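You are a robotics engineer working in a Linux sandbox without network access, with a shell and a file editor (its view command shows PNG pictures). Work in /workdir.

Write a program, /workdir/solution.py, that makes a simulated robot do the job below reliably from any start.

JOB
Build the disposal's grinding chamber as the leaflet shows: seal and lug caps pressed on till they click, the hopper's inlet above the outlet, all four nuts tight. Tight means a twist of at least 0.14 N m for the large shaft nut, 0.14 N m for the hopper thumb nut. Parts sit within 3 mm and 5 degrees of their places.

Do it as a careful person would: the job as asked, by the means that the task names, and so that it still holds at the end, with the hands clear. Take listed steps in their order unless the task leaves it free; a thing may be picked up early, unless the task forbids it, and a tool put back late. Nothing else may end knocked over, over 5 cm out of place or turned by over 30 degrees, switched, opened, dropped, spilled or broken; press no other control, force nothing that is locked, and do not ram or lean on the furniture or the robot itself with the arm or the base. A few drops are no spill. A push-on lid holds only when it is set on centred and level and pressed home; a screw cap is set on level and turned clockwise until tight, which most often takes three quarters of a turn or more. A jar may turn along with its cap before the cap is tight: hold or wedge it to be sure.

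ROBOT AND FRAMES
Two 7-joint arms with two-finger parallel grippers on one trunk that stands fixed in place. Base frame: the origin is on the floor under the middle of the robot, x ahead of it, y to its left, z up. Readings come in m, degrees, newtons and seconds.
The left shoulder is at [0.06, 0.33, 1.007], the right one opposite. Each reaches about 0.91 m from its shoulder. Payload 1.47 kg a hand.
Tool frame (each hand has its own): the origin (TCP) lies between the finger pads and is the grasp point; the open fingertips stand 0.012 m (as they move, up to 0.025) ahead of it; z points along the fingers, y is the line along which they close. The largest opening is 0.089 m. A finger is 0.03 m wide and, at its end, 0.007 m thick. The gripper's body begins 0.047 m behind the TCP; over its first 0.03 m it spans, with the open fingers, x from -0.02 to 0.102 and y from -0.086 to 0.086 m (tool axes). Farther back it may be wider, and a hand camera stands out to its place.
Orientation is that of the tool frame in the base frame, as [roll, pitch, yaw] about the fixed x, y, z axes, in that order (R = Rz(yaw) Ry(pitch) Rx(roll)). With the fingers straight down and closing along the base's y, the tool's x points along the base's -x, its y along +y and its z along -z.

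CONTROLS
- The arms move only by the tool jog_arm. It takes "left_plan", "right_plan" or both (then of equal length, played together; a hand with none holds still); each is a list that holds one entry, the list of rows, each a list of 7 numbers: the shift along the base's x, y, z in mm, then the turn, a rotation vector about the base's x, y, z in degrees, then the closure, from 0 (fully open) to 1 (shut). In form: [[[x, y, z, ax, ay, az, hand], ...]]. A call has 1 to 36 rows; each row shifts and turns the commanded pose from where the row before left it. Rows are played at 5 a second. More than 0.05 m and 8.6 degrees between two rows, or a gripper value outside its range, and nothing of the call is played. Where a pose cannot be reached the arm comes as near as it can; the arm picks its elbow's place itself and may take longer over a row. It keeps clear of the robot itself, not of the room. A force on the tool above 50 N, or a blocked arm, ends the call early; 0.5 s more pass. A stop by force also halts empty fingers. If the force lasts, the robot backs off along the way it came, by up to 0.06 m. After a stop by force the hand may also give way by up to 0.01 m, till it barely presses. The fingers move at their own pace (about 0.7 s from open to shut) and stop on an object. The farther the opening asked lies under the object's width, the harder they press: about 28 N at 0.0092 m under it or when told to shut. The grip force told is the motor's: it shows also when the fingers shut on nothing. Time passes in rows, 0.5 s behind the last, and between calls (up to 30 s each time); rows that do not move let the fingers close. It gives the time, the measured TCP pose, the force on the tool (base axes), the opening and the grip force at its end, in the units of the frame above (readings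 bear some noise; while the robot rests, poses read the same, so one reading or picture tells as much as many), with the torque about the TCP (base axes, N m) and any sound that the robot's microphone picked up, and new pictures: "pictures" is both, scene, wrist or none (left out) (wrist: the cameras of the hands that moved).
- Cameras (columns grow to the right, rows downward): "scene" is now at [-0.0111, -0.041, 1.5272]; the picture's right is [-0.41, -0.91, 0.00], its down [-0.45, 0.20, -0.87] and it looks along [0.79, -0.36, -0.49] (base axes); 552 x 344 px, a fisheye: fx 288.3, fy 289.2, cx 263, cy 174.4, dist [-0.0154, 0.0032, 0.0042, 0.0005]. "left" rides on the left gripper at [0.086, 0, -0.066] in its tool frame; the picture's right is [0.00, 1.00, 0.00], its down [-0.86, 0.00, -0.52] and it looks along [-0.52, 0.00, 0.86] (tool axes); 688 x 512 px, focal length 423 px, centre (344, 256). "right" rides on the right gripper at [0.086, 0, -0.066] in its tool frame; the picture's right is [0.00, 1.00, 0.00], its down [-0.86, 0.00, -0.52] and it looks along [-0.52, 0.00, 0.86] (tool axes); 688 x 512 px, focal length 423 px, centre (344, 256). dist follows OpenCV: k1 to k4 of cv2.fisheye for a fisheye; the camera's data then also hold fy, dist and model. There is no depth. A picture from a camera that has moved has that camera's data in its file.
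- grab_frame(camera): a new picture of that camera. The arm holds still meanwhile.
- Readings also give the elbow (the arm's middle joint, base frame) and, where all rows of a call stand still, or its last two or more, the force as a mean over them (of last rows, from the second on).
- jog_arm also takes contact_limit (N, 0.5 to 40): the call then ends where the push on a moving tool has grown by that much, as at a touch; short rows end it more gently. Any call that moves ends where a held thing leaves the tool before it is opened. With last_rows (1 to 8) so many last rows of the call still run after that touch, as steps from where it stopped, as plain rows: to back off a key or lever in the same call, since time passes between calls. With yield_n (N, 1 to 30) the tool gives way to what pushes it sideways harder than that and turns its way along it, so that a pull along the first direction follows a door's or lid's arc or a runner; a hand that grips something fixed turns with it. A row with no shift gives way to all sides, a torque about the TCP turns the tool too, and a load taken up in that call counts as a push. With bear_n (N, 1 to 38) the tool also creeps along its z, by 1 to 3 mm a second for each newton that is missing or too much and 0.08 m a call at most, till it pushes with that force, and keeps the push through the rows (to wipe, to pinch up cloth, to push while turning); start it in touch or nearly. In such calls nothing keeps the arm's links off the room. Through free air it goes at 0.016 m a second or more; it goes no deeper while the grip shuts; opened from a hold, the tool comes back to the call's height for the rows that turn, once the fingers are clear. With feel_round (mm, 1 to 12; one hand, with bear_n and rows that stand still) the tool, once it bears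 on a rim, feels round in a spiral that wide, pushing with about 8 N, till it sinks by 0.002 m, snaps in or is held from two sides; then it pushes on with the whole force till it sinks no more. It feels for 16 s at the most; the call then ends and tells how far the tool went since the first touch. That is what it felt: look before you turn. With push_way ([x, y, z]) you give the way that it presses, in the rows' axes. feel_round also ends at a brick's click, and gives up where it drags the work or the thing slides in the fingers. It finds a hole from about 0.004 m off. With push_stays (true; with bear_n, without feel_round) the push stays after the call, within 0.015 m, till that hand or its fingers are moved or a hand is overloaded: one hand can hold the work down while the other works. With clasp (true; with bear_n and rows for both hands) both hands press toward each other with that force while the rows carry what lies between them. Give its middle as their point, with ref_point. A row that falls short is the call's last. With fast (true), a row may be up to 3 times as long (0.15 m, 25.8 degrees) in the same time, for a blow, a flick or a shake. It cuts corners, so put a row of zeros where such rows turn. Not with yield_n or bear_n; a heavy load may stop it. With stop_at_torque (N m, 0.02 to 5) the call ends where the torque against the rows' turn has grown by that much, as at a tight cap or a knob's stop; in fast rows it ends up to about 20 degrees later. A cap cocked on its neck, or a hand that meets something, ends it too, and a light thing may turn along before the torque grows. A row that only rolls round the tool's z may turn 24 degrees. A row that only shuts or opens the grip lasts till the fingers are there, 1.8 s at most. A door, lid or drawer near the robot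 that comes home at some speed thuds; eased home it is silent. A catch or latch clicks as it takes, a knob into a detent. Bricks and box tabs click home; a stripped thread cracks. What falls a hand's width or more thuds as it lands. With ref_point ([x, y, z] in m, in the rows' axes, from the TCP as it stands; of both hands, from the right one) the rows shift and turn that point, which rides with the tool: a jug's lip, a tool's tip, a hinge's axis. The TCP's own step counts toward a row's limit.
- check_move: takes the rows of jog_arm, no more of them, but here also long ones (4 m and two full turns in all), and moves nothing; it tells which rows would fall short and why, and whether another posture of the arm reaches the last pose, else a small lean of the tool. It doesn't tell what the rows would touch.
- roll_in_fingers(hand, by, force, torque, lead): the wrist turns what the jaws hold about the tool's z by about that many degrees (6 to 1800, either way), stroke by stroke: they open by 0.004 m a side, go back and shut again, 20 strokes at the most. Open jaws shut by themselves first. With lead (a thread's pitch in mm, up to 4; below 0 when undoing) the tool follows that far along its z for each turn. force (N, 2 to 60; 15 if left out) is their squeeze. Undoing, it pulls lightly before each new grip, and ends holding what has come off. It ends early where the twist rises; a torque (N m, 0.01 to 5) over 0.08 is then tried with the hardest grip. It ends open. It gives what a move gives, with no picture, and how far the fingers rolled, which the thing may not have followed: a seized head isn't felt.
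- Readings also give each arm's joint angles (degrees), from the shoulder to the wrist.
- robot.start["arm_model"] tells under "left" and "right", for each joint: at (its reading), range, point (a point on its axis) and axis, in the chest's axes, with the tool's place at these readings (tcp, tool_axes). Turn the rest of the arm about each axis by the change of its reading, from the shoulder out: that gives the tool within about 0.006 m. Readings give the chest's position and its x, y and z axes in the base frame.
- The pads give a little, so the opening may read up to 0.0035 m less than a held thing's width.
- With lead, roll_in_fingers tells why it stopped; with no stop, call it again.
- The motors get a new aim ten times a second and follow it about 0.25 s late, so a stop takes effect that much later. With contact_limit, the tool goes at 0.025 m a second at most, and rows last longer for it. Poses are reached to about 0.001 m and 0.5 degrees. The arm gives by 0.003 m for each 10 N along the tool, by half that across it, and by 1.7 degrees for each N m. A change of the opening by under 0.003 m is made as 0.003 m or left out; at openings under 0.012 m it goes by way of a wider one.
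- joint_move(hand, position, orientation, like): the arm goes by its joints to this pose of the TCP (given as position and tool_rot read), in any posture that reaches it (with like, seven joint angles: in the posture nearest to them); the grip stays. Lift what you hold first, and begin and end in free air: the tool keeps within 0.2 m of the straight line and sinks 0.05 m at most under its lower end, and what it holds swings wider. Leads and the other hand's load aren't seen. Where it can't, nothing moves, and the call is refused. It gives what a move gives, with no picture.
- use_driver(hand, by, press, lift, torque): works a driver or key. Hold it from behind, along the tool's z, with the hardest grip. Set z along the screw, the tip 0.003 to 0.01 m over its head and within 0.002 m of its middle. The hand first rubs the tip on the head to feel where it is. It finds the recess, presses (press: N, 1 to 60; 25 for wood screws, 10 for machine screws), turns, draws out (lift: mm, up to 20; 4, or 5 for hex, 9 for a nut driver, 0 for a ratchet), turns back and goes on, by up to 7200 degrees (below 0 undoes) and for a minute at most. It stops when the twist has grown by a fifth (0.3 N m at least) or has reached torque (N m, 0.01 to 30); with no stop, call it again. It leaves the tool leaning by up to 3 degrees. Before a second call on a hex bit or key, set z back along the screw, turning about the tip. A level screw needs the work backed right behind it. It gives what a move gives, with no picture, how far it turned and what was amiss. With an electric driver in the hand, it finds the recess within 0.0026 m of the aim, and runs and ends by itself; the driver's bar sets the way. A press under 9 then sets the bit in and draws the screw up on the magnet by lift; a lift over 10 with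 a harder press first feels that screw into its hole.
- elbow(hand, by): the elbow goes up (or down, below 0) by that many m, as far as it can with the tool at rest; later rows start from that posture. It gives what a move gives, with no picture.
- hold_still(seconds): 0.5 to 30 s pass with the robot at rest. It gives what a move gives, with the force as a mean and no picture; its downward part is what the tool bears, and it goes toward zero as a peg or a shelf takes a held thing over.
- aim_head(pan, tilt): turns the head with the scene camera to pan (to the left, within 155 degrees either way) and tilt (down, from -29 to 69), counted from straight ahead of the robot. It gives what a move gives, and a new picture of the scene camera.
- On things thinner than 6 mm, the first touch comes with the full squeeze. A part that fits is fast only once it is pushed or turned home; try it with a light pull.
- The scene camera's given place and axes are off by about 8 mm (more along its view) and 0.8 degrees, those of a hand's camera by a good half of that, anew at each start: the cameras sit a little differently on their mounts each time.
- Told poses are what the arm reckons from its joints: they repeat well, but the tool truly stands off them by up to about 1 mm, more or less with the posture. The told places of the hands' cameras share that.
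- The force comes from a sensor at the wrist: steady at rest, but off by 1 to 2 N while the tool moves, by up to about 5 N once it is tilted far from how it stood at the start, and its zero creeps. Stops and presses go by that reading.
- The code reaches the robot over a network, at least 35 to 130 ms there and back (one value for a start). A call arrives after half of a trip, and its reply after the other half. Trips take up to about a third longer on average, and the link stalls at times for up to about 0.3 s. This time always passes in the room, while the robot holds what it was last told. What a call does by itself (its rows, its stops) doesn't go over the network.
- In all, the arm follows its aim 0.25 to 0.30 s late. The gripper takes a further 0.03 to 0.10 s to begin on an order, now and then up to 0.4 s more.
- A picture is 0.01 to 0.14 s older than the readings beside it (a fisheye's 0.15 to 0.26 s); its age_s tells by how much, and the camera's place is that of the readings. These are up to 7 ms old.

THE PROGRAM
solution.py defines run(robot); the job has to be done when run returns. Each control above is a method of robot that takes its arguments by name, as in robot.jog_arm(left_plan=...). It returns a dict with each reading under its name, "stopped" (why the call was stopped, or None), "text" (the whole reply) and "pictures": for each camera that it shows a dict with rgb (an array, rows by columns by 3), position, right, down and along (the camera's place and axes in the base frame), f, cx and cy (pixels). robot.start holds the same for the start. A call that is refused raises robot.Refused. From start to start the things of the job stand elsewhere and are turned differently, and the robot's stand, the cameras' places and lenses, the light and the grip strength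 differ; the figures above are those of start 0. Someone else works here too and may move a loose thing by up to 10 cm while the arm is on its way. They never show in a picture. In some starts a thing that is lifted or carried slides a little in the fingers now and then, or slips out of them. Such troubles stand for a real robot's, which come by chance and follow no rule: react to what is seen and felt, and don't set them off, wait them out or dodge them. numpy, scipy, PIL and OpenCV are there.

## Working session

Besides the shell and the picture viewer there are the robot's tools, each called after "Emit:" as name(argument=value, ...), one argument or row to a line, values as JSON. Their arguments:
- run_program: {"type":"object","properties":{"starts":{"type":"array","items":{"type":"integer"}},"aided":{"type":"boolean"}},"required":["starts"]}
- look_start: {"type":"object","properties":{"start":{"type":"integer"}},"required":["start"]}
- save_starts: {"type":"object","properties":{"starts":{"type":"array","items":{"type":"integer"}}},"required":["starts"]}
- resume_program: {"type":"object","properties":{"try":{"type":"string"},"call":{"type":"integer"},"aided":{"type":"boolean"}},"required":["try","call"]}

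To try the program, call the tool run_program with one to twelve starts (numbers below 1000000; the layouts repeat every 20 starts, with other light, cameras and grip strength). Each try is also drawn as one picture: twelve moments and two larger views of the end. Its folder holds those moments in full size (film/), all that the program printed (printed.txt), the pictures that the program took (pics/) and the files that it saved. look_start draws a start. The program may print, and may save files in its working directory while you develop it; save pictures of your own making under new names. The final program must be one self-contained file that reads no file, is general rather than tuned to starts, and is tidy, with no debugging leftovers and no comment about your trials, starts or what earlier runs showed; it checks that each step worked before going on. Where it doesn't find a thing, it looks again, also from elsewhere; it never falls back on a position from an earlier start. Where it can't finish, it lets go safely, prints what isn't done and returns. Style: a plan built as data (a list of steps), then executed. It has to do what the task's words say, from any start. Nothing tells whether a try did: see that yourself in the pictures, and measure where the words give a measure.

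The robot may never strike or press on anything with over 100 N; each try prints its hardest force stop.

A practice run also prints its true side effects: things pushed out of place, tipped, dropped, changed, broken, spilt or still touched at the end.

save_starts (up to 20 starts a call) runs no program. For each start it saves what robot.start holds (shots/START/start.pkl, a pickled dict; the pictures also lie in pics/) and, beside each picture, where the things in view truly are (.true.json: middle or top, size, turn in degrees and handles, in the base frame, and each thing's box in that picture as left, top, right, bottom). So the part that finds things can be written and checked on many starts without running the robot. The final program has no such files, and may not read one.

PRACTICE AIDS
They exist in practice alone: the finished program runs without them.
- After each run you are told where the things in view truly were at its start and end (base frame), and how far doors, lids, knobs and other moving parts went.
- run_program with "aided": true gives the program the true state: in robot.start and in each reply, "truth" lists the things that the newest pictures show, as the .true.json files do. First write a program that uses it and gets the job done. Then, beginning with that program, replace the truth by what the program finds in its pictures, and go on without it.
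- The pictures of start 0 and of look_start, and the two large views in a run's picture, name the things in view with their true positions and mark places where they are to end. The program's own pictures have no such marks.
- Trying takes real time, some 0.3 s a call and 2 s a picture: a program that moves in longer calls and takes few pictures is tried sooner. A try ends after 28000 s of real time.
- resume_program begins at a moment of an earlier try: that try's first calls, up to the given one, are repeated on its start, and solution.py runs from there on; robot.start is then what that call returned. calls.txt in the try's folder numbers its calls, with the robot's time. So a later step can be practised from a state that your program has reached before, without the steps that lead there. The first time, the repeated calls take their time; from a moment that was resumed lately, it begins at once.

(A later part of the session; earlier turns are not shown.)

```bash
cd /workdir && cat src/e_bench.py src/f_work.py
```

```text
# ---------------------------------------------------------------- the bench: what is where

USUAL_TABLE = 740.0             # where the search begins; the motor's fit then gives the height
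TRAY_DISTANCE = 290.0           # about how far to the sides of the motor the search for the trays begins
HEADROOM = 45.0
FOUND = 0.45                    # share of a shape's edges that must show in a picture
FLAT = np.array([3.0, 3.0, 0, 0, 0, 4.0])
MOUNT_SLACK = np.array([5, 5, 5, 0.6, 0.6, 0.6])
CALIBRATION_VIEWS = [(0, 25, 330), (-60, 15, 240), (-120, 0, 220), (0, 0, 220), (0, 35, 230), (60, 15, 300), (120, 0, 220)]


def viewpoint(target, azimuth, lean, distance):
    axes = attitude(azimuth, lean)
    return frame(target - axes @ (CAMERA + distance * SIGHT), axes)


def has_colour(thing, view):
    inner, outer, height = thing.kind.face
    face = np.linspace(inner, outer, 6)[:, None, None] * heading(np.arange(0, 360, 15.0)) + height * UP
    hue, saturation, _ = view.colours(apply(thing.pose, face))
    if thing.kind.hue is None:
        return np.mean(saturation > 0.33) < 0.3
    return np.mean((saturation > (0.4 if thing.kind.hue < 60 else 0.25)) & (abs(wrap(hue - thing.kind.hue)) < 30)) > 0.3


class Bench:
    def __init__(self, robot):
        self.robot = robot
        self.arms = [Arm(robot, side) for side in ("left", "right")]
        self.motor, self.trays, self.loose, self.fitted = None, [], [], []
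        self.active = None

    @property
    def table(self):
        return self.motor.place[2] - FLANGE if self.motor else USUAL_TABLE

    def things(self, *but):
        return [t for t in (self.motor, *self.trays, *self.loose, *self.fitted) if t and t not in but]

    def nearest_arm(self, point):
        return min(self.arms, key=lambda arm: norm(arm.shoulder[:2] - point[:2]))

    def move_motor(self, pose):
        change = pose @ inv(self.motor.pose)
        for thing in (self.motor, *self.fitted):
            thing.pose = change @ thing.pose

    def clearance(self, shape, poses, things, most=10.0):
        """For each pose, the least gap between the shape and the things or the table."""
        poses = np.reshape(poses, (-1, 4, 4))
        points = shape.skin @ poses[:, :3, :3].transpose(0, 2, 1) + poses[:, None, :3, 3]
        gaps = np.minimum(points[..., 2] - self.table, most)
        for thing in things:
            near = points[..., 2] < thing.place[2] + thing.shape.high + most
            near[near] = norm(points[near][:, :2] - thing.place[:2], axis=1) < thing.shape.radius + most
            if near.any():
                gaps[near] = np.minimum(gaps[near], thing.gap(points[near]))
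        return gaps.min(1)

    def settled(self, kind, pose):
        """The pose at the height at which the thing rests there: on the table, a tray or the tray's sticks."""
        if not kind.grip:
            return pose
        height = 0.0
        for tray in self.trays:
            local = apply(inv(tray.pose), pose[:3, 3])
            if (abs(local[:2]) < (125, 165)).all():
                racked = tray.kind is HOPPER_TRAY and kind.shape.radius > 40 and norm(local[:2] - RACK[:2]) < 30
                height = STICKS if racked else TRAY_FLOOR
        return shifted(pose, (self.table + height - pose[2, 3]) * UP)

    # getting about

    def rest(self, arm):
        self.travel(arm, frame((300, arm.outward * 340 + 70 * (arm.side == "left"), self.table + 330), attitude(0)), alone=False)

    def aloft(self, arm, pose):
        """A pose over this one in which the hand and its load are above everything."""
        points = apply(pose, hand_kind(round(arm.opening), True).shape.skin)
        if arm.load:
            points = np.r_[points, apply(pose @ arm.hold, arm.load.shape.skin)]
        top = max([t.place[2] + t.shape.high for t in self.things(arm.load)], default=USUAL_TABLE + 200)
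        lacking = top + HEADROOM - points[:, 2].min()
        return arm.drawn_in(shifted(pose, lacking * UP)) if lacking > 5 else pose

    def travel(self, arm, goal, alone=True):
        """Brings the tool to a pose by way of the free air above the bench, with the other arm out of its way."""
        if alone and self.active is not arm:
            self.rest(next(other for other in self.arms if other is not arm))
            self.active = arm
        here = arm.pose
        if (start := self.aloft(arm, here)) is not here:
            arm.glide(start)
        arm.swing(end := self.aloft(arm, goal))
        if end is not goal:
            arm.glide(goal)

    def overlook(self, point, arm=None, distance=410.0, turn=0.0):
        arm = arm or self.nearest_arm(point)
        poses = [viewpoint(point, arm.radial(point) + turn, lean, distance) for lean in (25, 35, 45, 55)]
        reached = arm.reaches(poses)
        self.travel(arm, poses[reached.argmax()] if reached.any() else arm.drawn_in(poses[-1]))
        return arm, arm.look()

    # finding things

    def detect(self, kind, view, centre, reach, count=1, but=(), yaws=None):
        """Up to `count` things of a kind near a point that are not yet known, the clearest first."""
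        others, found = self.things(*but), []
        for pose in search(kind, view, centre, reach, yaws, count + (8 if kind.shape.radius < 20 else 2)):
            slack = [3, 3, 4 * (kind.shape.radius > 40), 0, 0, 4 * bool(kind.period)]
            thing = max((fit(kind, self.settled(kind, pose @ level(yaw=turn)), [view], slack, others, rough=True)
                         for turn in kind.likes), key=lambda t: t.score)
            if thing.score > FOUND and (not kind.grip or has_colour(thing, view)):
                found.append(thing)
        chosen = []
        for thing in sorted(found, key=lambda t: -t.score):
            if all(apart(thing.pose, other.pose) > 12 for other in (*chosen, *others) if other.kind.grip or other.kind is kind):
                chosen.append(thing)
        return chosen[:count]

    def glimpse_motor(self):
        """Where the head camera sees the motor's wooden board."""
        grid = np.stack(np.meshgrid(np.arange(150, 1100, 5.0), np.arange(-900, 900, 5.0), [self.table], indexing="ij"), -1)[:, :, 0]
        for pan in (None, 0, -40, 40):
            if pan is not None:
                for arm in self.arms:
                    self.rest(arm)
                self.active = None
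            reply = self.robot.start if pan is None else self.robot.aim_head(pan=pan, tilt=50)
            view = View(reply["pictures"]["scene"])
            hue, saturation, value = view.colours(grid)
            wood = (abs(hue - 30) < 14) & (saturation > 0.38) & (value > 0.15)
            wood &= view.within(view.project(grid)) & (norm(grid[..., :2], axis=2) < 1050)
            wood = cv2.morphologyEx(wood.astype(np.float32), cv2.MORPH_OPEN, np.ones((3, 3)))
            share = cv2.GaussianBlur(cv2.blur(wood, (41, 41), borderType=cv2.BORDER_CONSTANT), (0, 0), 3)
            if share.max() > 0.15:
                yield grid.reshape(-1, 3)[share.argmax()]

    def calibrate(self, arm, thing):
        """Finds the error of the camera's mount from views all round a thing, and the thing's pose with it."""
        for _ in range(3):
            views = []
            for turn, lean, distance in CALIBRATION_VIEWS:
                self.travel(arm, arm.drawn_in(viewpoint(thing.place, arm.radial(thing.place) + turn, lean, distance)))
                views.append(arm.look())
            result = calibrated(thing, views, self.things(thing))
            if result.score > 0.55:
                thing.pose, arm.mount, arm.calibrated = result.pose, views[0].mount, True
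                print("CAL", arm.side, arm.mount[:3, 3].round(2), unspin(arm.mount[:3, :3]).round(2), result.place.round(2), round(yaw_of(result.pose), 2), round(result.score, 2))
                return
            self.relocate(thing, arm)
        raise Trouble(f"the {arm.side} camera could not be calibrated")

    def find_motor(self):
        for point in self.glimpse_motor():
            for turn in (0, -50):
                arm, view = self.overlook(point + FLANGE * UP, self.arms[1], 330, turn)
                if found := self.detect(MOTOR, view, point + FLANGE * UP, 130):
                    self.motor = found[0]
                    return self.calibrate(arm, self.motor)
        raise Trouble("the motor was not found")

    def survey(self, side, tray_kind, parts):
        """Finds a tray beside the motor and the parts that belong on it."""
        guess = self.motor.place - FLANGE * UP + TRAY_DISTANCE * heading(bearing(self.motor.place) + side)
        for offset in ((0, 0, 0), (120, 0, 0), (-120, 0, 0)):
            arm, view = self.overlook(guess + offset)
            if found := self.detect(tray_kind, view, guess + offset, 130):
                break
        else:
            raise Trouble(f"the {tray_kind.name} was not found")
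        self.trays.append(tray := found[0])
        if apart(tray.pose, frame(guess + offset)) > 40:
            arm, view = self.overlook(tray.place)
        for kind, count in parts:
            self.loose += self.detect(kind, view, tray.place + TRAY_FLOOR * UP, 170, count)
            if not arm.calibrated and self.loose[-1].kind is kind:
                self.calibrate(arm, self.loose[-1])
                view.mount = arm.mount
        tray.pose = fit(tray_kind, level((*tray.place[:2], self.table), yaw_of(tray.pose)), [view], FLAT, self.things(tray), (6, 4, 3, 2)).pose

    def assembly(self):
        """The motor with all that is fitted to it, as one kind of thing."""
        solids = [solid for thing in (self.motor, *self.fitted) for solid in thing.shape.placed(inv(self.motor.pose) @ thing.pose)]
        return Kind(MOTOR.name, Shape(*solids), period=360, likes=MOTOR.likes)

    def relocate(self, thing, arm=None):
        """Finds a thing anew, first where it was and then farther off."""
        moving = (self.motor, *self.fitted) if thing is self.motor else (thing,)
        kind = self.assembly() if thing is self.motor else thing.kind
        for turn, offset in ((0, (0, 0, 0)), (50, (0, 0, 0)), (0, (-120, 150, 0)), (0, (-120, -150, 0)), (0, (120, 0, 0))):
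            centre = thing.place + offset
            view = self.overlook(centre, arm, 330 if thing is self.motor else 410, turn)[1]
            if found := self.detect(kind, view, centre, 150, but=moving):
                if thing is self.motor:
                    return self.move_motor(found[0].pose)
                thing.pose = found[0].pose
                return None
        raise Trouble(f"the {thing.kind.name} was not found")


def calibrated(thing, views, others):
    """Fits one pose of the thing and one error of the camera's mount to all the views."""
    kind, yaw = thing.kind, yaw_of(thing.pose)
    places = np.array([(search(kind, view, thing.place, 25, [yaw]) or [thing.pose])[0][:3, 3] for view in views])
    slopes, misses = [], []
    for view, place in zip(views, places):
        across = np.eye(3) - np.outer(place - view.eye, place - view.eye) / norm(place - view.eye) ** 2
        slopes.append(across @ np.c_[np.eye(3)[:, :2], -view.pose[:3, :3]])
        misses.append(across @ (place - thing.place))
    step = np.linalg.lstsq(np.r_[np.concatenate(slopes), 0.1 * np.eye(5)], np.r_[np.concatenate(misses), np.zeros(5)], rcond=None)[0]
    for view in views:
        view.mount = view.mount @ frame(step[2:])
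    slack = np.array([5, 5, 10, 0, 0, 2 * bool(kind.period)])
    return fit(kind, shifted(thing.pose, [*step[:2], 0]), views, slack, others, (4, 4, 3, 3, 2, 2, 1.5, 1, 1), mount_slack=MOUNT_SLACK)


# ---------------------------------------------------------------- moving parts about

REACH_MARGIN = 8.0
HOVER = 8.0
AZIMUTHS = np.arange(0, 360, 15.0)


def grasp(grip, azimuth, lean, side=0):
    """The pose of the tool on a part, in the part's frame."""
    axes, lean = attitude(azimuth, lean), np.radians(lean)
    end = side * grip.offset * axes[:, 1] + (grip.tips + FINGER * np.sin(lean)) * UP + 4 * np.tan(lean) * heading(azimuth)
    return frame(end - fingertips(grip.width) * axes[:, 2], axes)


@dataclass
class Route:
    """How to take a part to a pose: the tool's pose on the part, in the part's frame, when it takes it and when it lets go."""
    cost: float
    arm: Arm = None
    take: np.ndarray = None
    give: np.ndarray = None


class Mover(Bench):
    def strain(self, arm, tools, opening, lift, obstacles):
        """How awkward each pose of the tool is; infinite where it can't be reached or the hand has no room."""
        tools = np.array(tools)
        joints, fine = arm.solve(tools)
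        fine &= arm.reaches([shifted(t, lift * UP + REACH_MARGIN * heading(arm.radial(t[:3, 3]))) for t in tools])
        costs = np.full(len(tools), np.inf)
        if fine.any():
            tools, roll = tools[fine], abs(joints[fine, 6])
            gaps = self.clearance(hand_kind(round(opening), True).shape, [shifted(t, 2.5 * UP) for t in tools], obstacles, 4.0)
            aside = arm.outward * (tools[:, :3, :3] @ WRIST) @ heading(arm.radial(tools[0, :3, 3]) + 90)
            costs[fine] = np.where(gaps > 1.5, 3 * (4 - gaps), np.inf) + 0.02 * roll + 0.1 * (roll - 120).clip(0) + 0.1 * aside.clip(0)
        return costs

    def route(self, part, goal, lift, most_lean, azimuth=None, start=None, arms=None):
        """The easiest way to take a part to the goal pose, with the camera at a given azimuth there if that matters."""
        grip, start = part.kind.grip, part.pose if start is None else start
        starts = np.arange(0, 360, grip.step)
        ends = starts if azimuth is None else np.array([azimuth - yaw_of(goal)])
        misfit = np.where(abs(wrap(starts[:, None] - ends, part.kind.period)) > 1, np.inf, 0) if part.kind.period else 0
        others, opening, best = self.things(part), min(grip.width + grip.slack, FULL_OPENING), Route(np.inf)
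        for arm in arms or self.arms:
            if max(norm(pose[:2, 3] - arm.shoulder[:2]) for pose in (start, goal)) > 880:
                continue
            for lean in np.arange(0, most_lean + 1, 5):
                base = lean + 40 * (not arm.calibrated) + 5 * (arm is not self.active)
                for side in ((-1, 1) if grip.offset else (0,)) if base < best.cost else ():
                    takes, gives = ([grasp(grip, a, lean, side) for a in angles] for angles in (starts, ends))
                    taking = self.strain(arm, start @ takes, opening, 40, [*others, Thing(part.kind, start)])
                    if np.isfinite(taking).any():
                        costs = base + misfit + taking[:, None] + self.strain(arm, goal @ gives, opening - 2, lift, others)
                        i, j = np.unravel_index(costs.argmin(), costs.shape)
                        if costs[i, j] < best.cost:
                            best = Route(costs[i, j], arm, takes[i], gives[j])
        return best

    def free_spots(self, part):
        """Places on the trays where a part can be set down, the easiest to reach first."""
        spots = [apply(tray.pose, np.array([x, y, TRAY_FLOOR])) for tray in self.trays
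                 for x in range(-90, 91, 30) for y in range(-120, 121, 30)]
        if part.shape.radius > 55:
            spots += [apply(tray.pose, RACK) for tray in self.trays if tray.kind is HOPPER_TRAY]
        room = Shape(Round(min(part.shape.radius, 70) + 2, 2, 30), Round(min(part.shape.radius + 25, 70), 9, 30))
        spots = [spot for spot in spots if self.clearance(room, level(spot), self.things(part))[0] > 0
                 and all(norm(spot[:2] - other.place[:2]) > part.shape.radius + 15 for other in self.loose if other is not part)]
        return sorted(spots, key=lambda spot: norm(spot - self.nearest_arm(spot).shoulder) + 0.3 * norm(spot - part.place))

    def bring(self, part, goal, lift, azimuth=None):
        """Takes up a part so that it can be put at the goal; if one grasp won't do, it is first set down nearer."""
        for _ in range(3):
            route = self.route(part, goal, lift, part.kind.grip.lean, azimuth)
            if route.arm:
                if self.pick(part, route):
                    return route.arm
                continue
            stage, route = self.staging(part, goal, lift, azimuth)
            if self.pick(part, route):
                self.set_down(route.arm, stage)
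        raise Trouble(f"the {part.kind.name} could not be taken up")

    def staging(self, part, goal, lift, azimuth):
        spots = self.free_spots(part)
        for spot in spots[:3] + spots[3::6]:
            options = []
            for yaw in np.arange(0, part.kind.period or 1, 30):
                stage = level(spot, yaw_of(goal) + yaw)
                if self.clearance(part.shape, shifted(stage, 2 * UP), self.things(part))[0] > 1:
                    onward = self.route(part, goal, lift, part.kind.grip.lean, azimuth, stage)
                    if onward.arm and (first := self.route(part, stage, 40, 25)).arm:
                        options.append((first.cost + onward.cost, stage, first))
            if options:
                return min(options, key=lambda option: option[0])[1:]
        raise Trouble(f"the {part.kind.name} is out of reach")

    def spot(self, part, view, reach):
        """Updates the pose of a loose part from a picture, and tells whether it is still about where it was."""
        yaw = yaw_of(part.pose)
        found = self.detect(part.kind, view, part.place, reach, but=(part,), yaws=yaw + np.arange(-6, 7, 3) * bool(part.kind.period))
        if found and abs(wrap(yaw_of(found[0].pose) - yaw)) < 15:
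            print("  spot", (found[0].place - part.place).round(2), round(wrap(yaw_of(found[0].pose) - yaw), 1), round(found[0].score, 2))
            part.pose = found[0].pose
            return True
        return False

    def pick(self, part, route):
        """Takes a part up, unless it is no longer where it was."""
        arm, grip = route.arm, part.kind.grip
        print("PICK", part.kind.name, arm.side, "cost", round(route.cost, 1), "lean", round(180 - tilt_of(route.take)), "az",
              round(yaw_of(part.pose @ route.take)), float(arm.readings["clock"]))
        if not arm.calibrated:
            self.calibrate(arm, part if part.shape.radius > 40 else self.motor)
        height = part.shape.high - grip.tips + 14
        self.travel(arm, self.aloft(arm, part.pose @ route.take))
        arm.open_to(grip.width + grip.slack)
        if self.spot(part, arm.look(), 12):
            arm.glide(shifted(part.pose @ route.take, max(height, 40) * UP))
            if not arm.feel(shifted(part.pose @ route.take, height * UP), 4) and self.spot(part, arm.look(), 8):
                goal = part.pose @ route.take
                arm.glide(shifted(goal, (height - 10) * UP), 5)
                if arm.feel(goal):
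                    print("  touched", (arm.pose[:3, 3] - goal[:3, 3]).round(1))
                    arm.rise(1.0)
                if arm.pose[2, 3] < goal[2, 3] + 4:
                    arm.open_to(grip.width - grip.squeeze)
                    print("  grip", round(arm.opening, 1), arm.reading("finger_force"), arm.reading("force"), (arm.pose[:3, 3] - goal[:3, 3]).round(1))
                    if abs(arm.opening - grip.width) < 2.8:
                        arm.load, arm.hold = part, inv(shifted(goal, (arm.pose[2, 3] - goal[2, 3]) * UP)) @ goal @ inv(route.give)
                        arm.rise(40)
                        self.gauge(arm, arm.look())
                        return True
                    arm.open_to(grip.width + grip.slack)
                arm.rise(height)
        self.relocate(part)
        return False

    def gauge(self, arm, view):
        """Measures how the part sits in the fingers."""
        part = arm.load
        axes, turns = spin(yaw_of(arm.pose) * UP), bool(part.kind.period)
        firm = fit(part.kind, part.pose, [view], [0.7, 0.4, 0.3, 0.4, 0.4, 1.5 * turns], self.things(part), (3, 2, 1.5, 1, 1), axes)
        slid = fit(part.kind, part.pose, [view], [3, 1, 4, 3, 8, 3 * turns], self.things(part), (8, 6, 4, 3, 2, 1.5, 1, 1), axes)
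        for name, t in (("firm", firm), ("slid", slid)):
            print("  " + name, ((t.place - part.place) @ axes).round(2), (unspin(t.pose[:3, :3] @ part.pose[:3, :3].T) @ axes).round(1), round(t.score, 2), end="")
        print()
        best = slid if slid.score > firm.score + 0.1 else firm
        if best.score < 0.3:
            raise Trouble(f"the {part.kind.name} does not show in the fingers")
        part.pose, arm.hold = best.pose, inv(arm.pose) @ best.pose

    def let_go(self, arm, height=30.0):
        grip = arm.load.kind.grip
        arm.load = None
        arm.open_to(grip.width + grip.slack - 2)
        arm.rise(height, 6)

    def set_down(self, arm, pose):
        goal = pose @ inv(arm.hold)
        self.travel(arm, shifted(goal, 40 * UP))
        arm.glide(shifted(goal, 15 * UP), 6)
        arm.feel(shifted(goal, -3 * UP))
        self.let_go(arm)
```

```bash
cd /workdir && cat src/g_build.py dev/mock.py dev/lib.py dev/build.py
```

```text
# ---------------------------------------------------------------- the steps

TIGHT = 0.16                    # N m; the job asks for 0.14
SHAFT_GRIP = Grip(12.4, 12, slack=16)


@dataclass
class Survey:
    """Find a tray to one side of the motor, and its parts."""
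    side: float
    tray: Kind
    parts: list

    def __str__(self):
        return f"finding the {self.tray.name}"

    def do(self, builder):
        builder.survey(self.side, self.tray, self.parts)


@dataclass
class Chore:
    """Something that is done to the motor as a whole."""
    text: str
    do: object

    def __str__(self):
        return self.text


@dataclass
class Mount:
    """Put a part on. Heights count from its seat, which is given in the frame of the motor or of the fitted `guide`."""
    kind: Kind
    seat: np.ndarray
    entry: float                # the height at which it begins to slide over something
    rests: float = 0.0          # the height up to which it may stay before it is pressed, screwed or let fall
    guide: Kind = MOTOR
    press: float | None = None  # the opening of the fingers that press it home
    pitch: float = 0.0          # of its thread
    drop: float = 0.0           # the height at which the fingers have to let it go

    def __str__(self):
        return f"fitting a {self.kind.name}"

    def do(self, builder):
        builder.mount(self)


class Builder(Mover):
    home = None

    def guide(self, step):
        return next(thing for thing in (self.motor, *self.fitted) if thing.kind is step.guide)

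    def seat(self, step):
        return self.guide(step).pose @ step.seat if step.guide.period else frame(self.guide(step).place, self.motor.pose[:3, :3]) @ step.seat

    def track(self, step, view):
        """Updates the pose of the guide from a picture, and tells whether it is still where it was."""
        guide = self.guide(step)
        seen = fit(guide.kind, guide.pose, [view], [1, 1, 0.7, 0, 0, bool(guide.kind.period)], self.things(guide), (4, 3, 2, 1.5, 1, 1))
        print("  track", guide.kind.name, (seen.place - guide.place).round(2), round(wrap(yaw_of(seen.pose) - yaw_of(guide.pose)), 2), round(seen.score, 2))
        if seen.score < 0.4:
            return False
        if guide is self.motor:
            self.move_motor(seen.pose)
        guide.pose = seen.pose
        return True

    def mount(self, step):
        for _ in range(4):
            part = min((t for t in self.loose if t.kind is step.kind), key=lambda t: apart(t.pose, self.motor.pose))
            try:
                seat = self.seat(step)
                stroke = self.stroke(self.arms[1], step, part) if step.pitch else (None, None)
                arm = self.bring(part, shifted(seat, step.drop * UP), step.entry + HOVER - step.drop, stroke[1])
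                self.insert(arm, step)
                if step.pitch:
                    self.screw(arm, step, *stroke)
                self.let_go(arm, 0 if step.press is not None else 30)
                if step.press is not None:
                    self.press(arm, step)
                self.confirm(arm, step, part)
                self.loose.remove(part)
                self.fitted.append(part)
                return
            except Trouble as trouble:
                print(f"{step}: {trouble}")
                raise
        raise Trouble("it did not work")

    def insert(self, arm, step):
        part = arm.load
        self.travel(arm, shifted(self.seat(step), (step.entry + HOVER) * UP) @ inv(arm.hold))
        for _ in range(3):
            view = arm.look()
            self.gauge(arm, view)
            if not self.track(step, view):
                raise Trouble("the motor is not where it was")
            seat = self.seat(step)
            goal = seat @ inv(arm.hold)
            arm.glide(shifted(goal, (step.entry + 3) * UP), 4)
            arm.feel(shifted(goal, (step.drop - 3) * UP), 1.8)
            print("  down", (part.place - seat[:3, 3]).round(2), arm.reading("force"))
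            if part.place[2] > seat[2, 3] + step.rests + 2:
                arm.play([arm.row()] * 3, bear_n=8, feel_round=3, push_way=[0, 0, -1])
                print("  felt", (part.place - seat[:3, 3]).round(2), arm.reading("force"), arm.readings["text"].splitlines()[-3:])
                if part.place[2] > seat[2, 3] + step.rests:
                    arm.feel(shifted(arm.pose, (seat[2, 3] + step.drop - 3 - part.place[2]) * UP), 1.8)
            if part.place[2] <= seat[2, 3] + step.rests + 2:
                return
            arm.rise(seat[2, 3] + step.entry + HOVER - part.place[2], 4)
        raise Trouble("it does not go on")

    def press(self, arm, step):
        top = shifted(self.seat(step), step.kind.shape.high * UP)[:3, 3]
        goal = frame(top + fingertips(step.press) * UP, attitude(yaw_of(arm.pose)))
        arm.glide(shifted(goal, (step.rests + 5) * UP), 6)
        arm.open_to(step.press)
        for force in (24, 36):
            arm.feel(shifted(goal, -2 * UP), 1.5)
            clicked = arm.heard("snap", "click")
            arm.play([arm.row()] * 12, bear_n=force)
            clicked |= arm.heard("snap", "click")
            print("  press", clicked, (arm.pose[:3, 3] - goal[:3, 3]).round(1), arm.reading("force"))
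            arm.glide(shifted(goal, 6 * UP), 4)
            if clicked:
                break
        arm.open_to(step.kind.grip.width + 10)
        arm.rise(20)

    def stroke(self, arm, step, part):
        """The azimuths between which the hand can turn a nut on its seat."""
        seat, grip = self.seat(step), step.kind.grip
        azimuths = arm.radial(seat[:3, 3]) + np.arange(-178, 179, 4)
        tools = [frame(seat[:3, 3]) @ grasp(grip, azimuth, 0) for azimuth in azimuths]
        free = np.isfinite(self.strain(arm, tools, grip.width + 6, 0, self.things(part)))
        runs = np.flatnonzero(np.diff(np.r_[0, free, 0])).reshape(-1, 2)
        if not len(runs) or np.diff(runs).max() < 4:
            raise Trouble("the hand has no room to turn it")
        first, last = runs[np.diff(runs).argmax()]
        middle, half = (azimuths[first] + azimuths[last - 1]) / 2, min(90, (azimuths[last - 1] - azimuths[first]) / 2)
        return middle - half, middle + half

    def screw(self, arm, step, low, high):
        grip, part, seat = step.kind.grip, arm.load, self.seat(step)
        count = int((high - low) / 23) + 1
        angle = (high - low) / count
        lead, wide, axis = step.pitch * angle / 360 * UP, grip.width + 5, part.place.copy()

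        def onward(opening):
            return [arm.row(-lead, -angle * UP, opening)] * count + [arm.row(opening=opening)]

        def again(opening):
            return [arm.row(opening=wide), *[arm.row(lead, angle * UP, wide)] * count, arm.row(opening=wide),
                    arm.row(opening=opening), *onward(opening)]

        zero = arm.reading("moment")[2]
        arm.play([arm.row(-0.5 * UP), *onward(arm.asked)])
        arm.load, turned, tight = None, high - low, 0
        while tight < 2:
            if turned > 360 * (4 + 2 * step.rests / step.pitch):
                raise Trouble("the nut does not get tight")
            axis[2] = seat[2, 3] + 0.5 + max(0, step.rests - 2 - step.pitch * turned / 360)
            rows = [arm.row(opening=wide), *arm.rows_to(frame(axis) @ grasp(grip, low, 0), 5)]
            rows = [[*row[:6], rows[0][6]] for row in rows]
            twist = abs(arm.reading("moment")[2] - zero)
            opening, strokes = (grip.width - 12, 1) if twist > 0.06 else (grip.width - 4, (ROWS - 3 - len(rows)) // len(again(wide)))
            arm.asked = opening
            if stopped := arm.play(rows + again(opening) * max(1, strokes) + [arm.row()] * 2):
                raise Trouble(stopped)
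            turned += (high - low) * max(1, strokes)
            twist = abs(arm.reading("moment")[2] - zero)
            tight += twist >= TIGHT and opening < grip.width - 10
            print(f"[{turned:.0f} {twist:.3f} z{arm.pose[2, 3] - fingertips(grip.width) - seat[2, 3]:.1f} w{arm.opening:.1f} F{arm.reading('force').round(0)} J{arm.reading('joint angles')[6]:.0f}]", end="")
        print(" stroke", round(high - low))
        arm.load = part

    def confirm(self, arm, step, part):
        """Checks in a picture that the part is on its seat."""
        view, seat = arm.look(), self.seat(step)
        slack = [0.5, 0.5, 4, 0, 0, 3 * bool(part.kind.period)]
        seen = fit(part.kind, seat, [view], slack, self.things(part), (5, 4, 3, 2, 1.5, 1, 1))
        print("  CONFIRM", (seen.place - seat[:3, 3]).round(2), round(wrap(yaw_of(seen.pose) - yaw_of(seat)), 1), round(seen.score, 2))
        part.pose = frame((*seen.place[:2], seat[2, 3]), seen.pose[:3, :3])

    # the motor as a whole

    def needs(self, motor):
        """The poses of the tools that are the hardest to reach, for a pose of the motor."""
        nuts = [(self.arms[1], motor @ stud @ shifted(grasp(THUMB_NUT.grip, 0, 0), 35 * UP)) for stud in STUDS]
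        arm = self.nearest_arm(next(t for t in self.loose if t.kind is GASKET).place)
        return nuts + [(arm, frame(motor[:3, 3] + 45 * UP) @ grasp(GASKET.grip, arm.radial(motor[:3, 3]) - 90, 0, 1))]

    def comfortable(self, motors, margin):
        fine = np.ones(len(motors), bool)
        for column in zip(*map(self.needs, motors)):
            arm = column[0][0]
            places = [pose[:3, 3] + (REACH_MARGIN + margin) * heading(arm.radial(pose[:3, 3])) for _, pose in column]
            fine &= arm.reaches([frame(place, attitude(arm.radial(place))) for place in places])
        return fine

    def draw_motor(self):
        """Pulls the motor by its shaft until the hands reach all its studs."""
        self.home = self.motor.place.copy()
        for _ in range(3):
            if self.comfortable([self.motor.pose], 2)[0]:
                return
            back = bearing(-self.motor.place)
            shifts = np.array([far * heading(back + aside) for far in range(15, 181, 5) for aside in range(-60, 61, 6)])
            shifts = shifts[self.comfortable([shifted(self.motor.pose, shift) for shift in shifts], 10)]
            if not len(shifts):
                break
            base = Shape(*[solid for solid in MOTOR.shape.solids if solid.rough])
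            gaps = np.min([self.clearance(base, [shifted(self.motor.pose, share * shift + 8 * UP) for shift in shifts],
                                          self.things(self.motor), 8) for share in (0.5, 1)], 0)
            best = (norm(shifts, axis=1) + 15 * (8 - gaps)).argmin()
            print("DRAW", shifts[best].round(), gaps[best])
            self.pull(self.arms[1], shifts[best])
        raise Trouble("the motor's studs are out of reach")

    def pull(self, arm, shift):
        tools = [frame(self.motor.place) @ grasp(SHAFT_GRIP, bearing(shift) + side * turn, lean)
                 for lean in range(0, 31, 5) for turn in (90, 105, 120, 135) for side in (-1, 1)]
        costs = self.strain(arm, tools, SHAFT_GRIP.width + SHAFT_GRIP.slack, 50, self.things()) + np.arange(len(tools))
        if not np.isfinite(costs).any():
            raise Trouble("the motor is out of reach")
        on_shaft = inv(self.motor.pose) @ tools[costs.argmin()]
        self.travel(arm, shifted(self.motor.pose @ on_shaft, 50 * UP))
        arm.open_to(SHAFT_GRIP.width + SHAFT_GRIP.slack)
        if self.track(Mount(MOTOR, np.eye(4), 0), arm.look()) and not arm.feel(self.motor.pose @ on_shaft, 4):
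            arm.open_to(0)
            arm.glide(shifted(arm.pose, shift * (1 + 2 / norm(shift))), 4)
            print("  pulled", arm.reading("force"), arm.opening)
            arm.open_to(SHAFT_GRIP.width + SHAFT_GRIP.slack)
            self.move_motor(shifted(self.motor.pose, shift))
        arm.rise(50)
        self.relocate(self.motor, arm)
        print("  motor", (self.motor.place - self.home).round(1), round(yaw_of(self.motor.pose), 1))

    def return_motor(self):
        """Pushes the motor back to where it stood, low on its body so that it can't tip."""
        arm = self.arms[1]
        for _ in range(3):
            way = (self.home - self.motor.place) * (1, 1, 0)
            print("RETURN", way.round(1), round(yaw_of(self.motor.pose), 1))
            if norm(way) < 25:
                return
            ahead, axes = way / norm(way), attitude(bearing(way), 80)
            touch = frame(self.motor.place + (60 - FLANGE) * UP - 62 * ahead - fingertips(26) * axes[:, 2], axes)
            arm.open_to(26)
            self.travel(arm, shifted(touch, -65 * ahead))
            if arm.feel(shifted(touch, 15 * ahead), 4):
                print("  touch", (arm.pose[:3, 3] - touch[:3, 3]).round(1))
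                arm.glide(shifted(arm.pose, way + 5 * ahead), 4)
                print("  pushed", arm.reading("force"))
                self.move_motor(shifted(self.motor.pose, way))
            arm.glide(shifted(arm.pose, -65 * ahead), 12)
            self.relocate(self.motor, arm)
        raise Trouble("the motor is not back in its place")

    def clear_hands(self):
        for arm in self.arms:
            self.rest(arm)


# ---------------------------------------------------------------- the plan

PLAN = [
    Chore("finding the motor", Builder.find_motor),
    Survey(-90, PARTS_TRAY, [(RING, 1), (FLYWHEEL, 1), (SEAL, 1), (SPACER, 1), (SHAFT_NUT, 1), (CAP, 2), (LUG, 2), (THUMB_NUT, 3)]),
    Survey(90, HOPPER_TRAY, [(GASKET, 1), (HOPPER, 1)]),
    Chore("drawing the motor within reach", Builder.draw_motor),
    Mount(SEAL, level(), entry=50, rests=9, press=21),
    Mount(SPACER, level(9 * UP), entry=41),
    Mount(FLYWHEEL, level(19 * UP), entry=31),
    Mount(SHAFT_NUT, level(39 * UP), entry=11, rests=9.5, pitch=1.25),
    *[Mount(LUG, shifted(pin, 4 * UP), entry=15, guide=FLYWHEEL) for pin in PINS],
    *[Mount(CAP, shifted(pin, 13.5 * UP), entry=5.5, rests=2.5, guide=FLYWHEEL, press=0) for pin in PINS],
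    Mount(RING, level(), entry=51),
    Mount(GASKET, level(), entry=51, rests=32.5, drop=32, guide=RING),
    Mount(HOPPER, level(8 * UP), entry=43),
    *[Mount(THUMB_NUT, shifted(stud, 13 * UP), entry=13, rests=7, pitch=1.0) for stud in STUDS],
    Chore("pushing the motor back to its place", Builder.return_motor),
    Chore("clearing the hands", Builder.clear_hands),
]


def run(robot):
    builder = Builder(robot)
    for number, step in enumerate(PLAN):
        try:
            step.do(builder)
        except Trouble as trouble:
            print(f"Stopped while {step}: {trouble}.")
            print("Not done: " + "; ".join(map(str, PLAN[number:])) + ".")
            return
    print("The grinding chamber is built.")
"""kinematic dry run of the whole plan with perfect vision"""
import lib
from lib import *
from lay import things
NAMES={'compact disposal motor':MOTOR,'shaft spacer':SPACER,'flywheel':FLYWHEEL,'swivel lug':LUG,'grind ring':RING,'body gasket':GASKET,'hopper':HOPPER,'shaft seal':SEAL,'large shaft nut':SHAFT_NUT,'lug cap':CAP,'hopper thumb nut':THUMB_NUT}
OFF={MOTOR:(0,1.5),HOPPER:(0,8.4),LUG:(3.5,0)}
def world(s):
    out=[]
    for n,L in things(s).items():
        for t in L:
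            if n in NAMES:
                k=NAMES[n];z=861 if k is MOTOR else t['foot_top_z'][0]*1000
                out.append(Thing(k,level((t['centre'][0]*1000,t['centre'][1]*1000,z),t['yaw'])@level(-np.r_[OFF.get(k,(0,0)),0])))
    seal=[t for t in out if t.kind is SEAL][0];gas=[t for t in out if t.kind is GASKET][0]
    out+=[Thing(PARTS_TRAY,seal.pose@level((85,117,-4))),Thing(HOPPER_TRAY,gas.pose@level(-RACK))]
    return out
class Robot:
    class Refused(Exception): pass
    def __init__(s,n):
        s.start=pickle.load(open(f'/workdir/shots/{n}/start.pkl','rb'));s.o=dict(s.start);s.calls=0;s.b=None;s.worst=(99,'')
    def put(s,h,T):
        arm=s.b.arms[h=='right'];q,ok=arm.solve(T)
        if not ok[0] and abs(q[0,6])<ROLL_LIMIT-1: print('   UNREACHABLE',h,T[:3,3],q[0].round())
        s.o=dict(s.o);s.o[h+'_position']=T[:3,3]/1000;s.o[h+'_tool_rot']=Rotation.from_matrix(T[:3,:3]).as_euler('xyz',degrees=True);s.o[h+'_joint angles']=q[0];s.o['text']='heard: snap';s.calls+=1;s.o['stopped']=None;return s.o
    def joint_move(s,hand,position,orientation,like):
        arm=s.b.arms[hand=='right'];q0=arm.reading('joint angles');R,p,_,_=arm.forward(q0+np.linspace(0,1,25)[:,None]*(np.array(like)-q0));Ts=np.array([frame(b,a) for a,b in zip(R,p)])
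        if s.b.motor:
            g=s.b.clearance(hand_kind(round(arm.opening),True).shape,Ts,s.b.things(arm.load),60).min()
            if arm.load: g=min(g,s.b.clearance(arm.load.shape,Ts@arm.hold,s.b.things(arm.load),60).min())
            if g<25: print('   LOW SWING',hand,round(g),Ts[0,:3,3],position)
        return s.put(hand,frame(np.array(position)*1000,Rotation.from_euler('xyz',orientation,degrees=True).as_matrix()))
    def jog_arm(s,left_plan=None,right_plan=None,**k):
        h='left' if left_plan else 'right';rows=(left_plan or right_plan)[0];arm=s.b.arms[h=='right'];T=arm.pose;assert len(rows)<=36;Ts=[]
        for r in rows: T=frame(T[:3,3]+r[:3],spin(r[3:6])@T[:3,:3]);Ts.append(T)
        if s.b.motor and 'contact_limit' not in k and norm(rows[0][:3])>13:
            g=s.b.clearance(hand_kind(round(arm.opening),True).shape,Ts[1:] or Ts,s.b.things(arm.load),60).min()
            if arm.load: g=min(g,s.b.clearance(arm.load.shape,np.array(Ts)@arm.hold,s.b.things(arm.load),60).min())
            if g<3: print('   CLOSE GLIDE',h,round(g),Ts[0][:3,3],T[:3,3])
        s.put(h,T);w=(1-rows[-1][6])*89
        near=[t for t in s.b.loose if apart(t.pose,T)<t.kind.grip.offset+15 and T[2,3]<t.place[2]+t.shape.high+22]
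        s.o[h+'_opening']=max([w]+[t.kind.grip.width for t in near[:1]])/1000
        s.o[h+'_moment']=[0,0,.2*(abs(rows[-3][5] if len(rows)>3 else 0)+abs(rows[-4][5] if len(rows)>3 else 0)>5)]
        if 'contact_limit' in k and abs(rows[0][2])<.1: s.o['stopped']='touch'
        return s.o
    def hold_still(s,seconds): s.calls+=1;return s.o
class Dry(Builder):
    def track(s,*a): return True
    def spot(s,*a): return True
    def gauge(s,*a): pass
    def relocate(s,t,arm=None): s.overlook(t.place,arm,330)
    def confirm(s,arm,step,part): part.pose=s.seat(step)
    def calibrate(s,arm,t): arm.calibrated=True;print('   CALIBRATE',arm.side)
Arm.look=lambda s:None
import builtins;P=builtins.print
def quiet(*a,**k):
    t=str(a[0]) if a else ''
    if t.startswith('PICK'): P(a[1].split()[-1]+':%s%d/%d'%(a[2][0],a[6],a[4]),end=' ')
    elif t.startswith(' stroke'): P('~%d'%a[1],end=' ')
    elif t.startswith(('   ','DRAW','fitting','RETURN')): P(*a,end='; ')
builtins.print=quiet
for n in map(int,sys.argv[1:]):
    r=Robot(n);b=r.b=Dry(r);W=world(n);b.motor=[t for t in W if t.kind is MOTOR][0];b.trays=W[-2:];b.loose=[t for t in W if t.kind.grip];b.arms[1].calibrated=True;b.arms[0].calibrated=n!=6
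    t=time.time();P('\n==',n,end=' ')
    try:
        for step in PLAN[3:]: step.do(b)
    except Trouble as e: P('TROUBLE',step,e)
    P(round(time.time()-t),'s')
import sys,glob,json,pickle,time,os
src=''.join(open(f).read() for f in sorted(glob.glob('/workdir/src/[a-z]_*.py')))
exec(compile(src,'solution.py','exec'))
from PIL import Image,ImageDraw
np.set_printoptions(precision=2,suppress=True,linewidth=180)
def pic(f):
    j=json.load(open(f.replace('.png','.json')));j['rgb']=cv2.imread(f)[...,::-1].copy();return j
CAM=frame((86,0,-66),Rotation.from_matrix(np.array([[0,1,0],[-.855,0,-.5185],[-.5185,0,.855]]).T).as_matrix())
def view(f,mount=np.eye(4),w=None):
    v=View(pic(f),mount);v.name=f
    if 'scene' not in f:
        v.tool=v.told@inv(CAM)
        if w is not None: v.hand=Thing(hand_kind(w),v.tool)
    return v
def mnt(c): return frame(c[:3],spin(c[3:]))
R1=mnt([2.36,.5,6.1,-.32,.03,-.12]);L1=mnt([4.6,1.9,-3.5,-.22,-.46,.28])
def overlay(v,things,s=3,others=(),rough=True,crop=True,size=600,gamma=.7):
    im=cv2.resize(((v.rgb/255.)**gamma*255).astype(np.uint8),None,fx=s,fy=s,interpolation=cv2.INTER_CUBIC);U=[]
    for t in things:
        P,W=t.shape.edges(apply(inv(t.pose),v.eye),rough);P=apply(t.pose,P);W=W@t.pose[:3,:3].T;k=v.shows(P,[o for o in (*others,*things) if o is not t])
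        if not k.any(): continue
        n,f,c=v.nearest_edges(P[k],W[k],1);uv=v.project(P[k]);U.append(uv)
        for p,o,w in zip(uv,norm(f-uv,axis=1),c): cv2.circle(im,tuple(np.round(((p+.5)*s-.5)*16).astype(int)),18,(0,255,0) if o<.8 and w>.4 else (255,0,255),-1,cv2.LINE_AA,4)
    im=Image.fromarray(im)
    if crop and U:
        uv=np.concatenate(U);c=(uv.max(0)+uv.min(0))/2*s;h=(uv.max(0)-uv.min(0)).max()*s/2+8*s
        im=im.crop((c[0]-h,c[1]-h,c[0]+h,c[1]+h)).resize((size,size),Image.LANCZOS)
    else: im=im.resize((size,int(size*im.height/im.width)),Image.LANCZOS)
    ImageDraw.Draw(im).text((3,3),'/'.join(getattr(v,'name','').split('/')[-3::2]),fill=(255,255,0));return im
def sheet(ims,cols=3,out='/tmp/m.png'):
    w=max(i.width for i in ims);h=max(i.height for i in ims);M=Image.new('RGB',(w*cols,h*((len(ims)+cols-1)//cols)))
    for k,i in enumerate(ims): M.paste(i,((k%cols)*w,(k//cols)*h))
    M.save(out)
def desc(t): return '%-11s %s yaw %6.1f tilt %4.1f score %.2f'%(t.kind.name,t.place,yaw_of(t.pose),tilt_of(t.pose),t.score)
def tune(build,x,widths=(4,3,3,2,2,1.5,1,1),free=None):
    """build(x)->[(shape,pose,view,others)]; fits the numbers in x"""
    x=dict(x);free=free or list(x)
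    def pts(x,keep=None):
        out=[]
        for n,(sh,T,v,oth) in enumerate(build(x)):
            eye=apply(inv(T),v.eye);E=[(apply(s.at,p),w@s.at[:3,:3].T) for s in sh.solids for p,w in s.edges(apply(s.back,eye))]
            P,W=(np.concatenate(c) for c in zip(*E));out.append((P,W,sh,T,v,oth,eye))
        return out
    for w in widths:
        M=[]
        for P,W,sh,T,v,oth,eye in pts(x):
            k=~sh.hides(P,eye)&v.shows(apply(T,P),oth);M.append((k,*v.nearest_edges(apply(T,P[k]),W[k]@T[:3,:3].T,w)))
        def res(x):
            return np.concatenate([((o[4].project(apply(o[3],o[0][m[0]]))-m[2])*m[1]).sum(1) for o,m in zip(pts(x),M)])
        r=res(x);J=[]
        for k in free:
            try: J.append((res({**x,k:x[k]+1e-4})-r)/1e-4)
            except IndexError: J.append((r-res({**x,k:x[k]-1e-4}))/1e-4)
        J=np.array(J).T;w0=np.concatenate([m[3] for m in M]);dx=np.zeros(len(free))
        for it in range(5):
            ww=w0/(1+((r+J@dx)/(.6*w))**2);dx=-np.linalg.solve((J.T*ww)@J+1e-1*np.eye(len(free)),(J.T*ww)@r)
        for k,d in zip(free,dx): x[k]+=d
    print({k:round(float(v),2) for k,v in x.items()},round(np.mean((abs(r+J@dx)<1)*w0),2));return x
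import sys,glob
src=''.join(open(f).read() for f in sorted(glob.glob('/workdir/src/[a-z]_*.py')))
for f in sys.argv[1:]: src+='\n'+open(f).read()
open('/workdir/solution.py','w').write(src.rstrip()+'\n')
```

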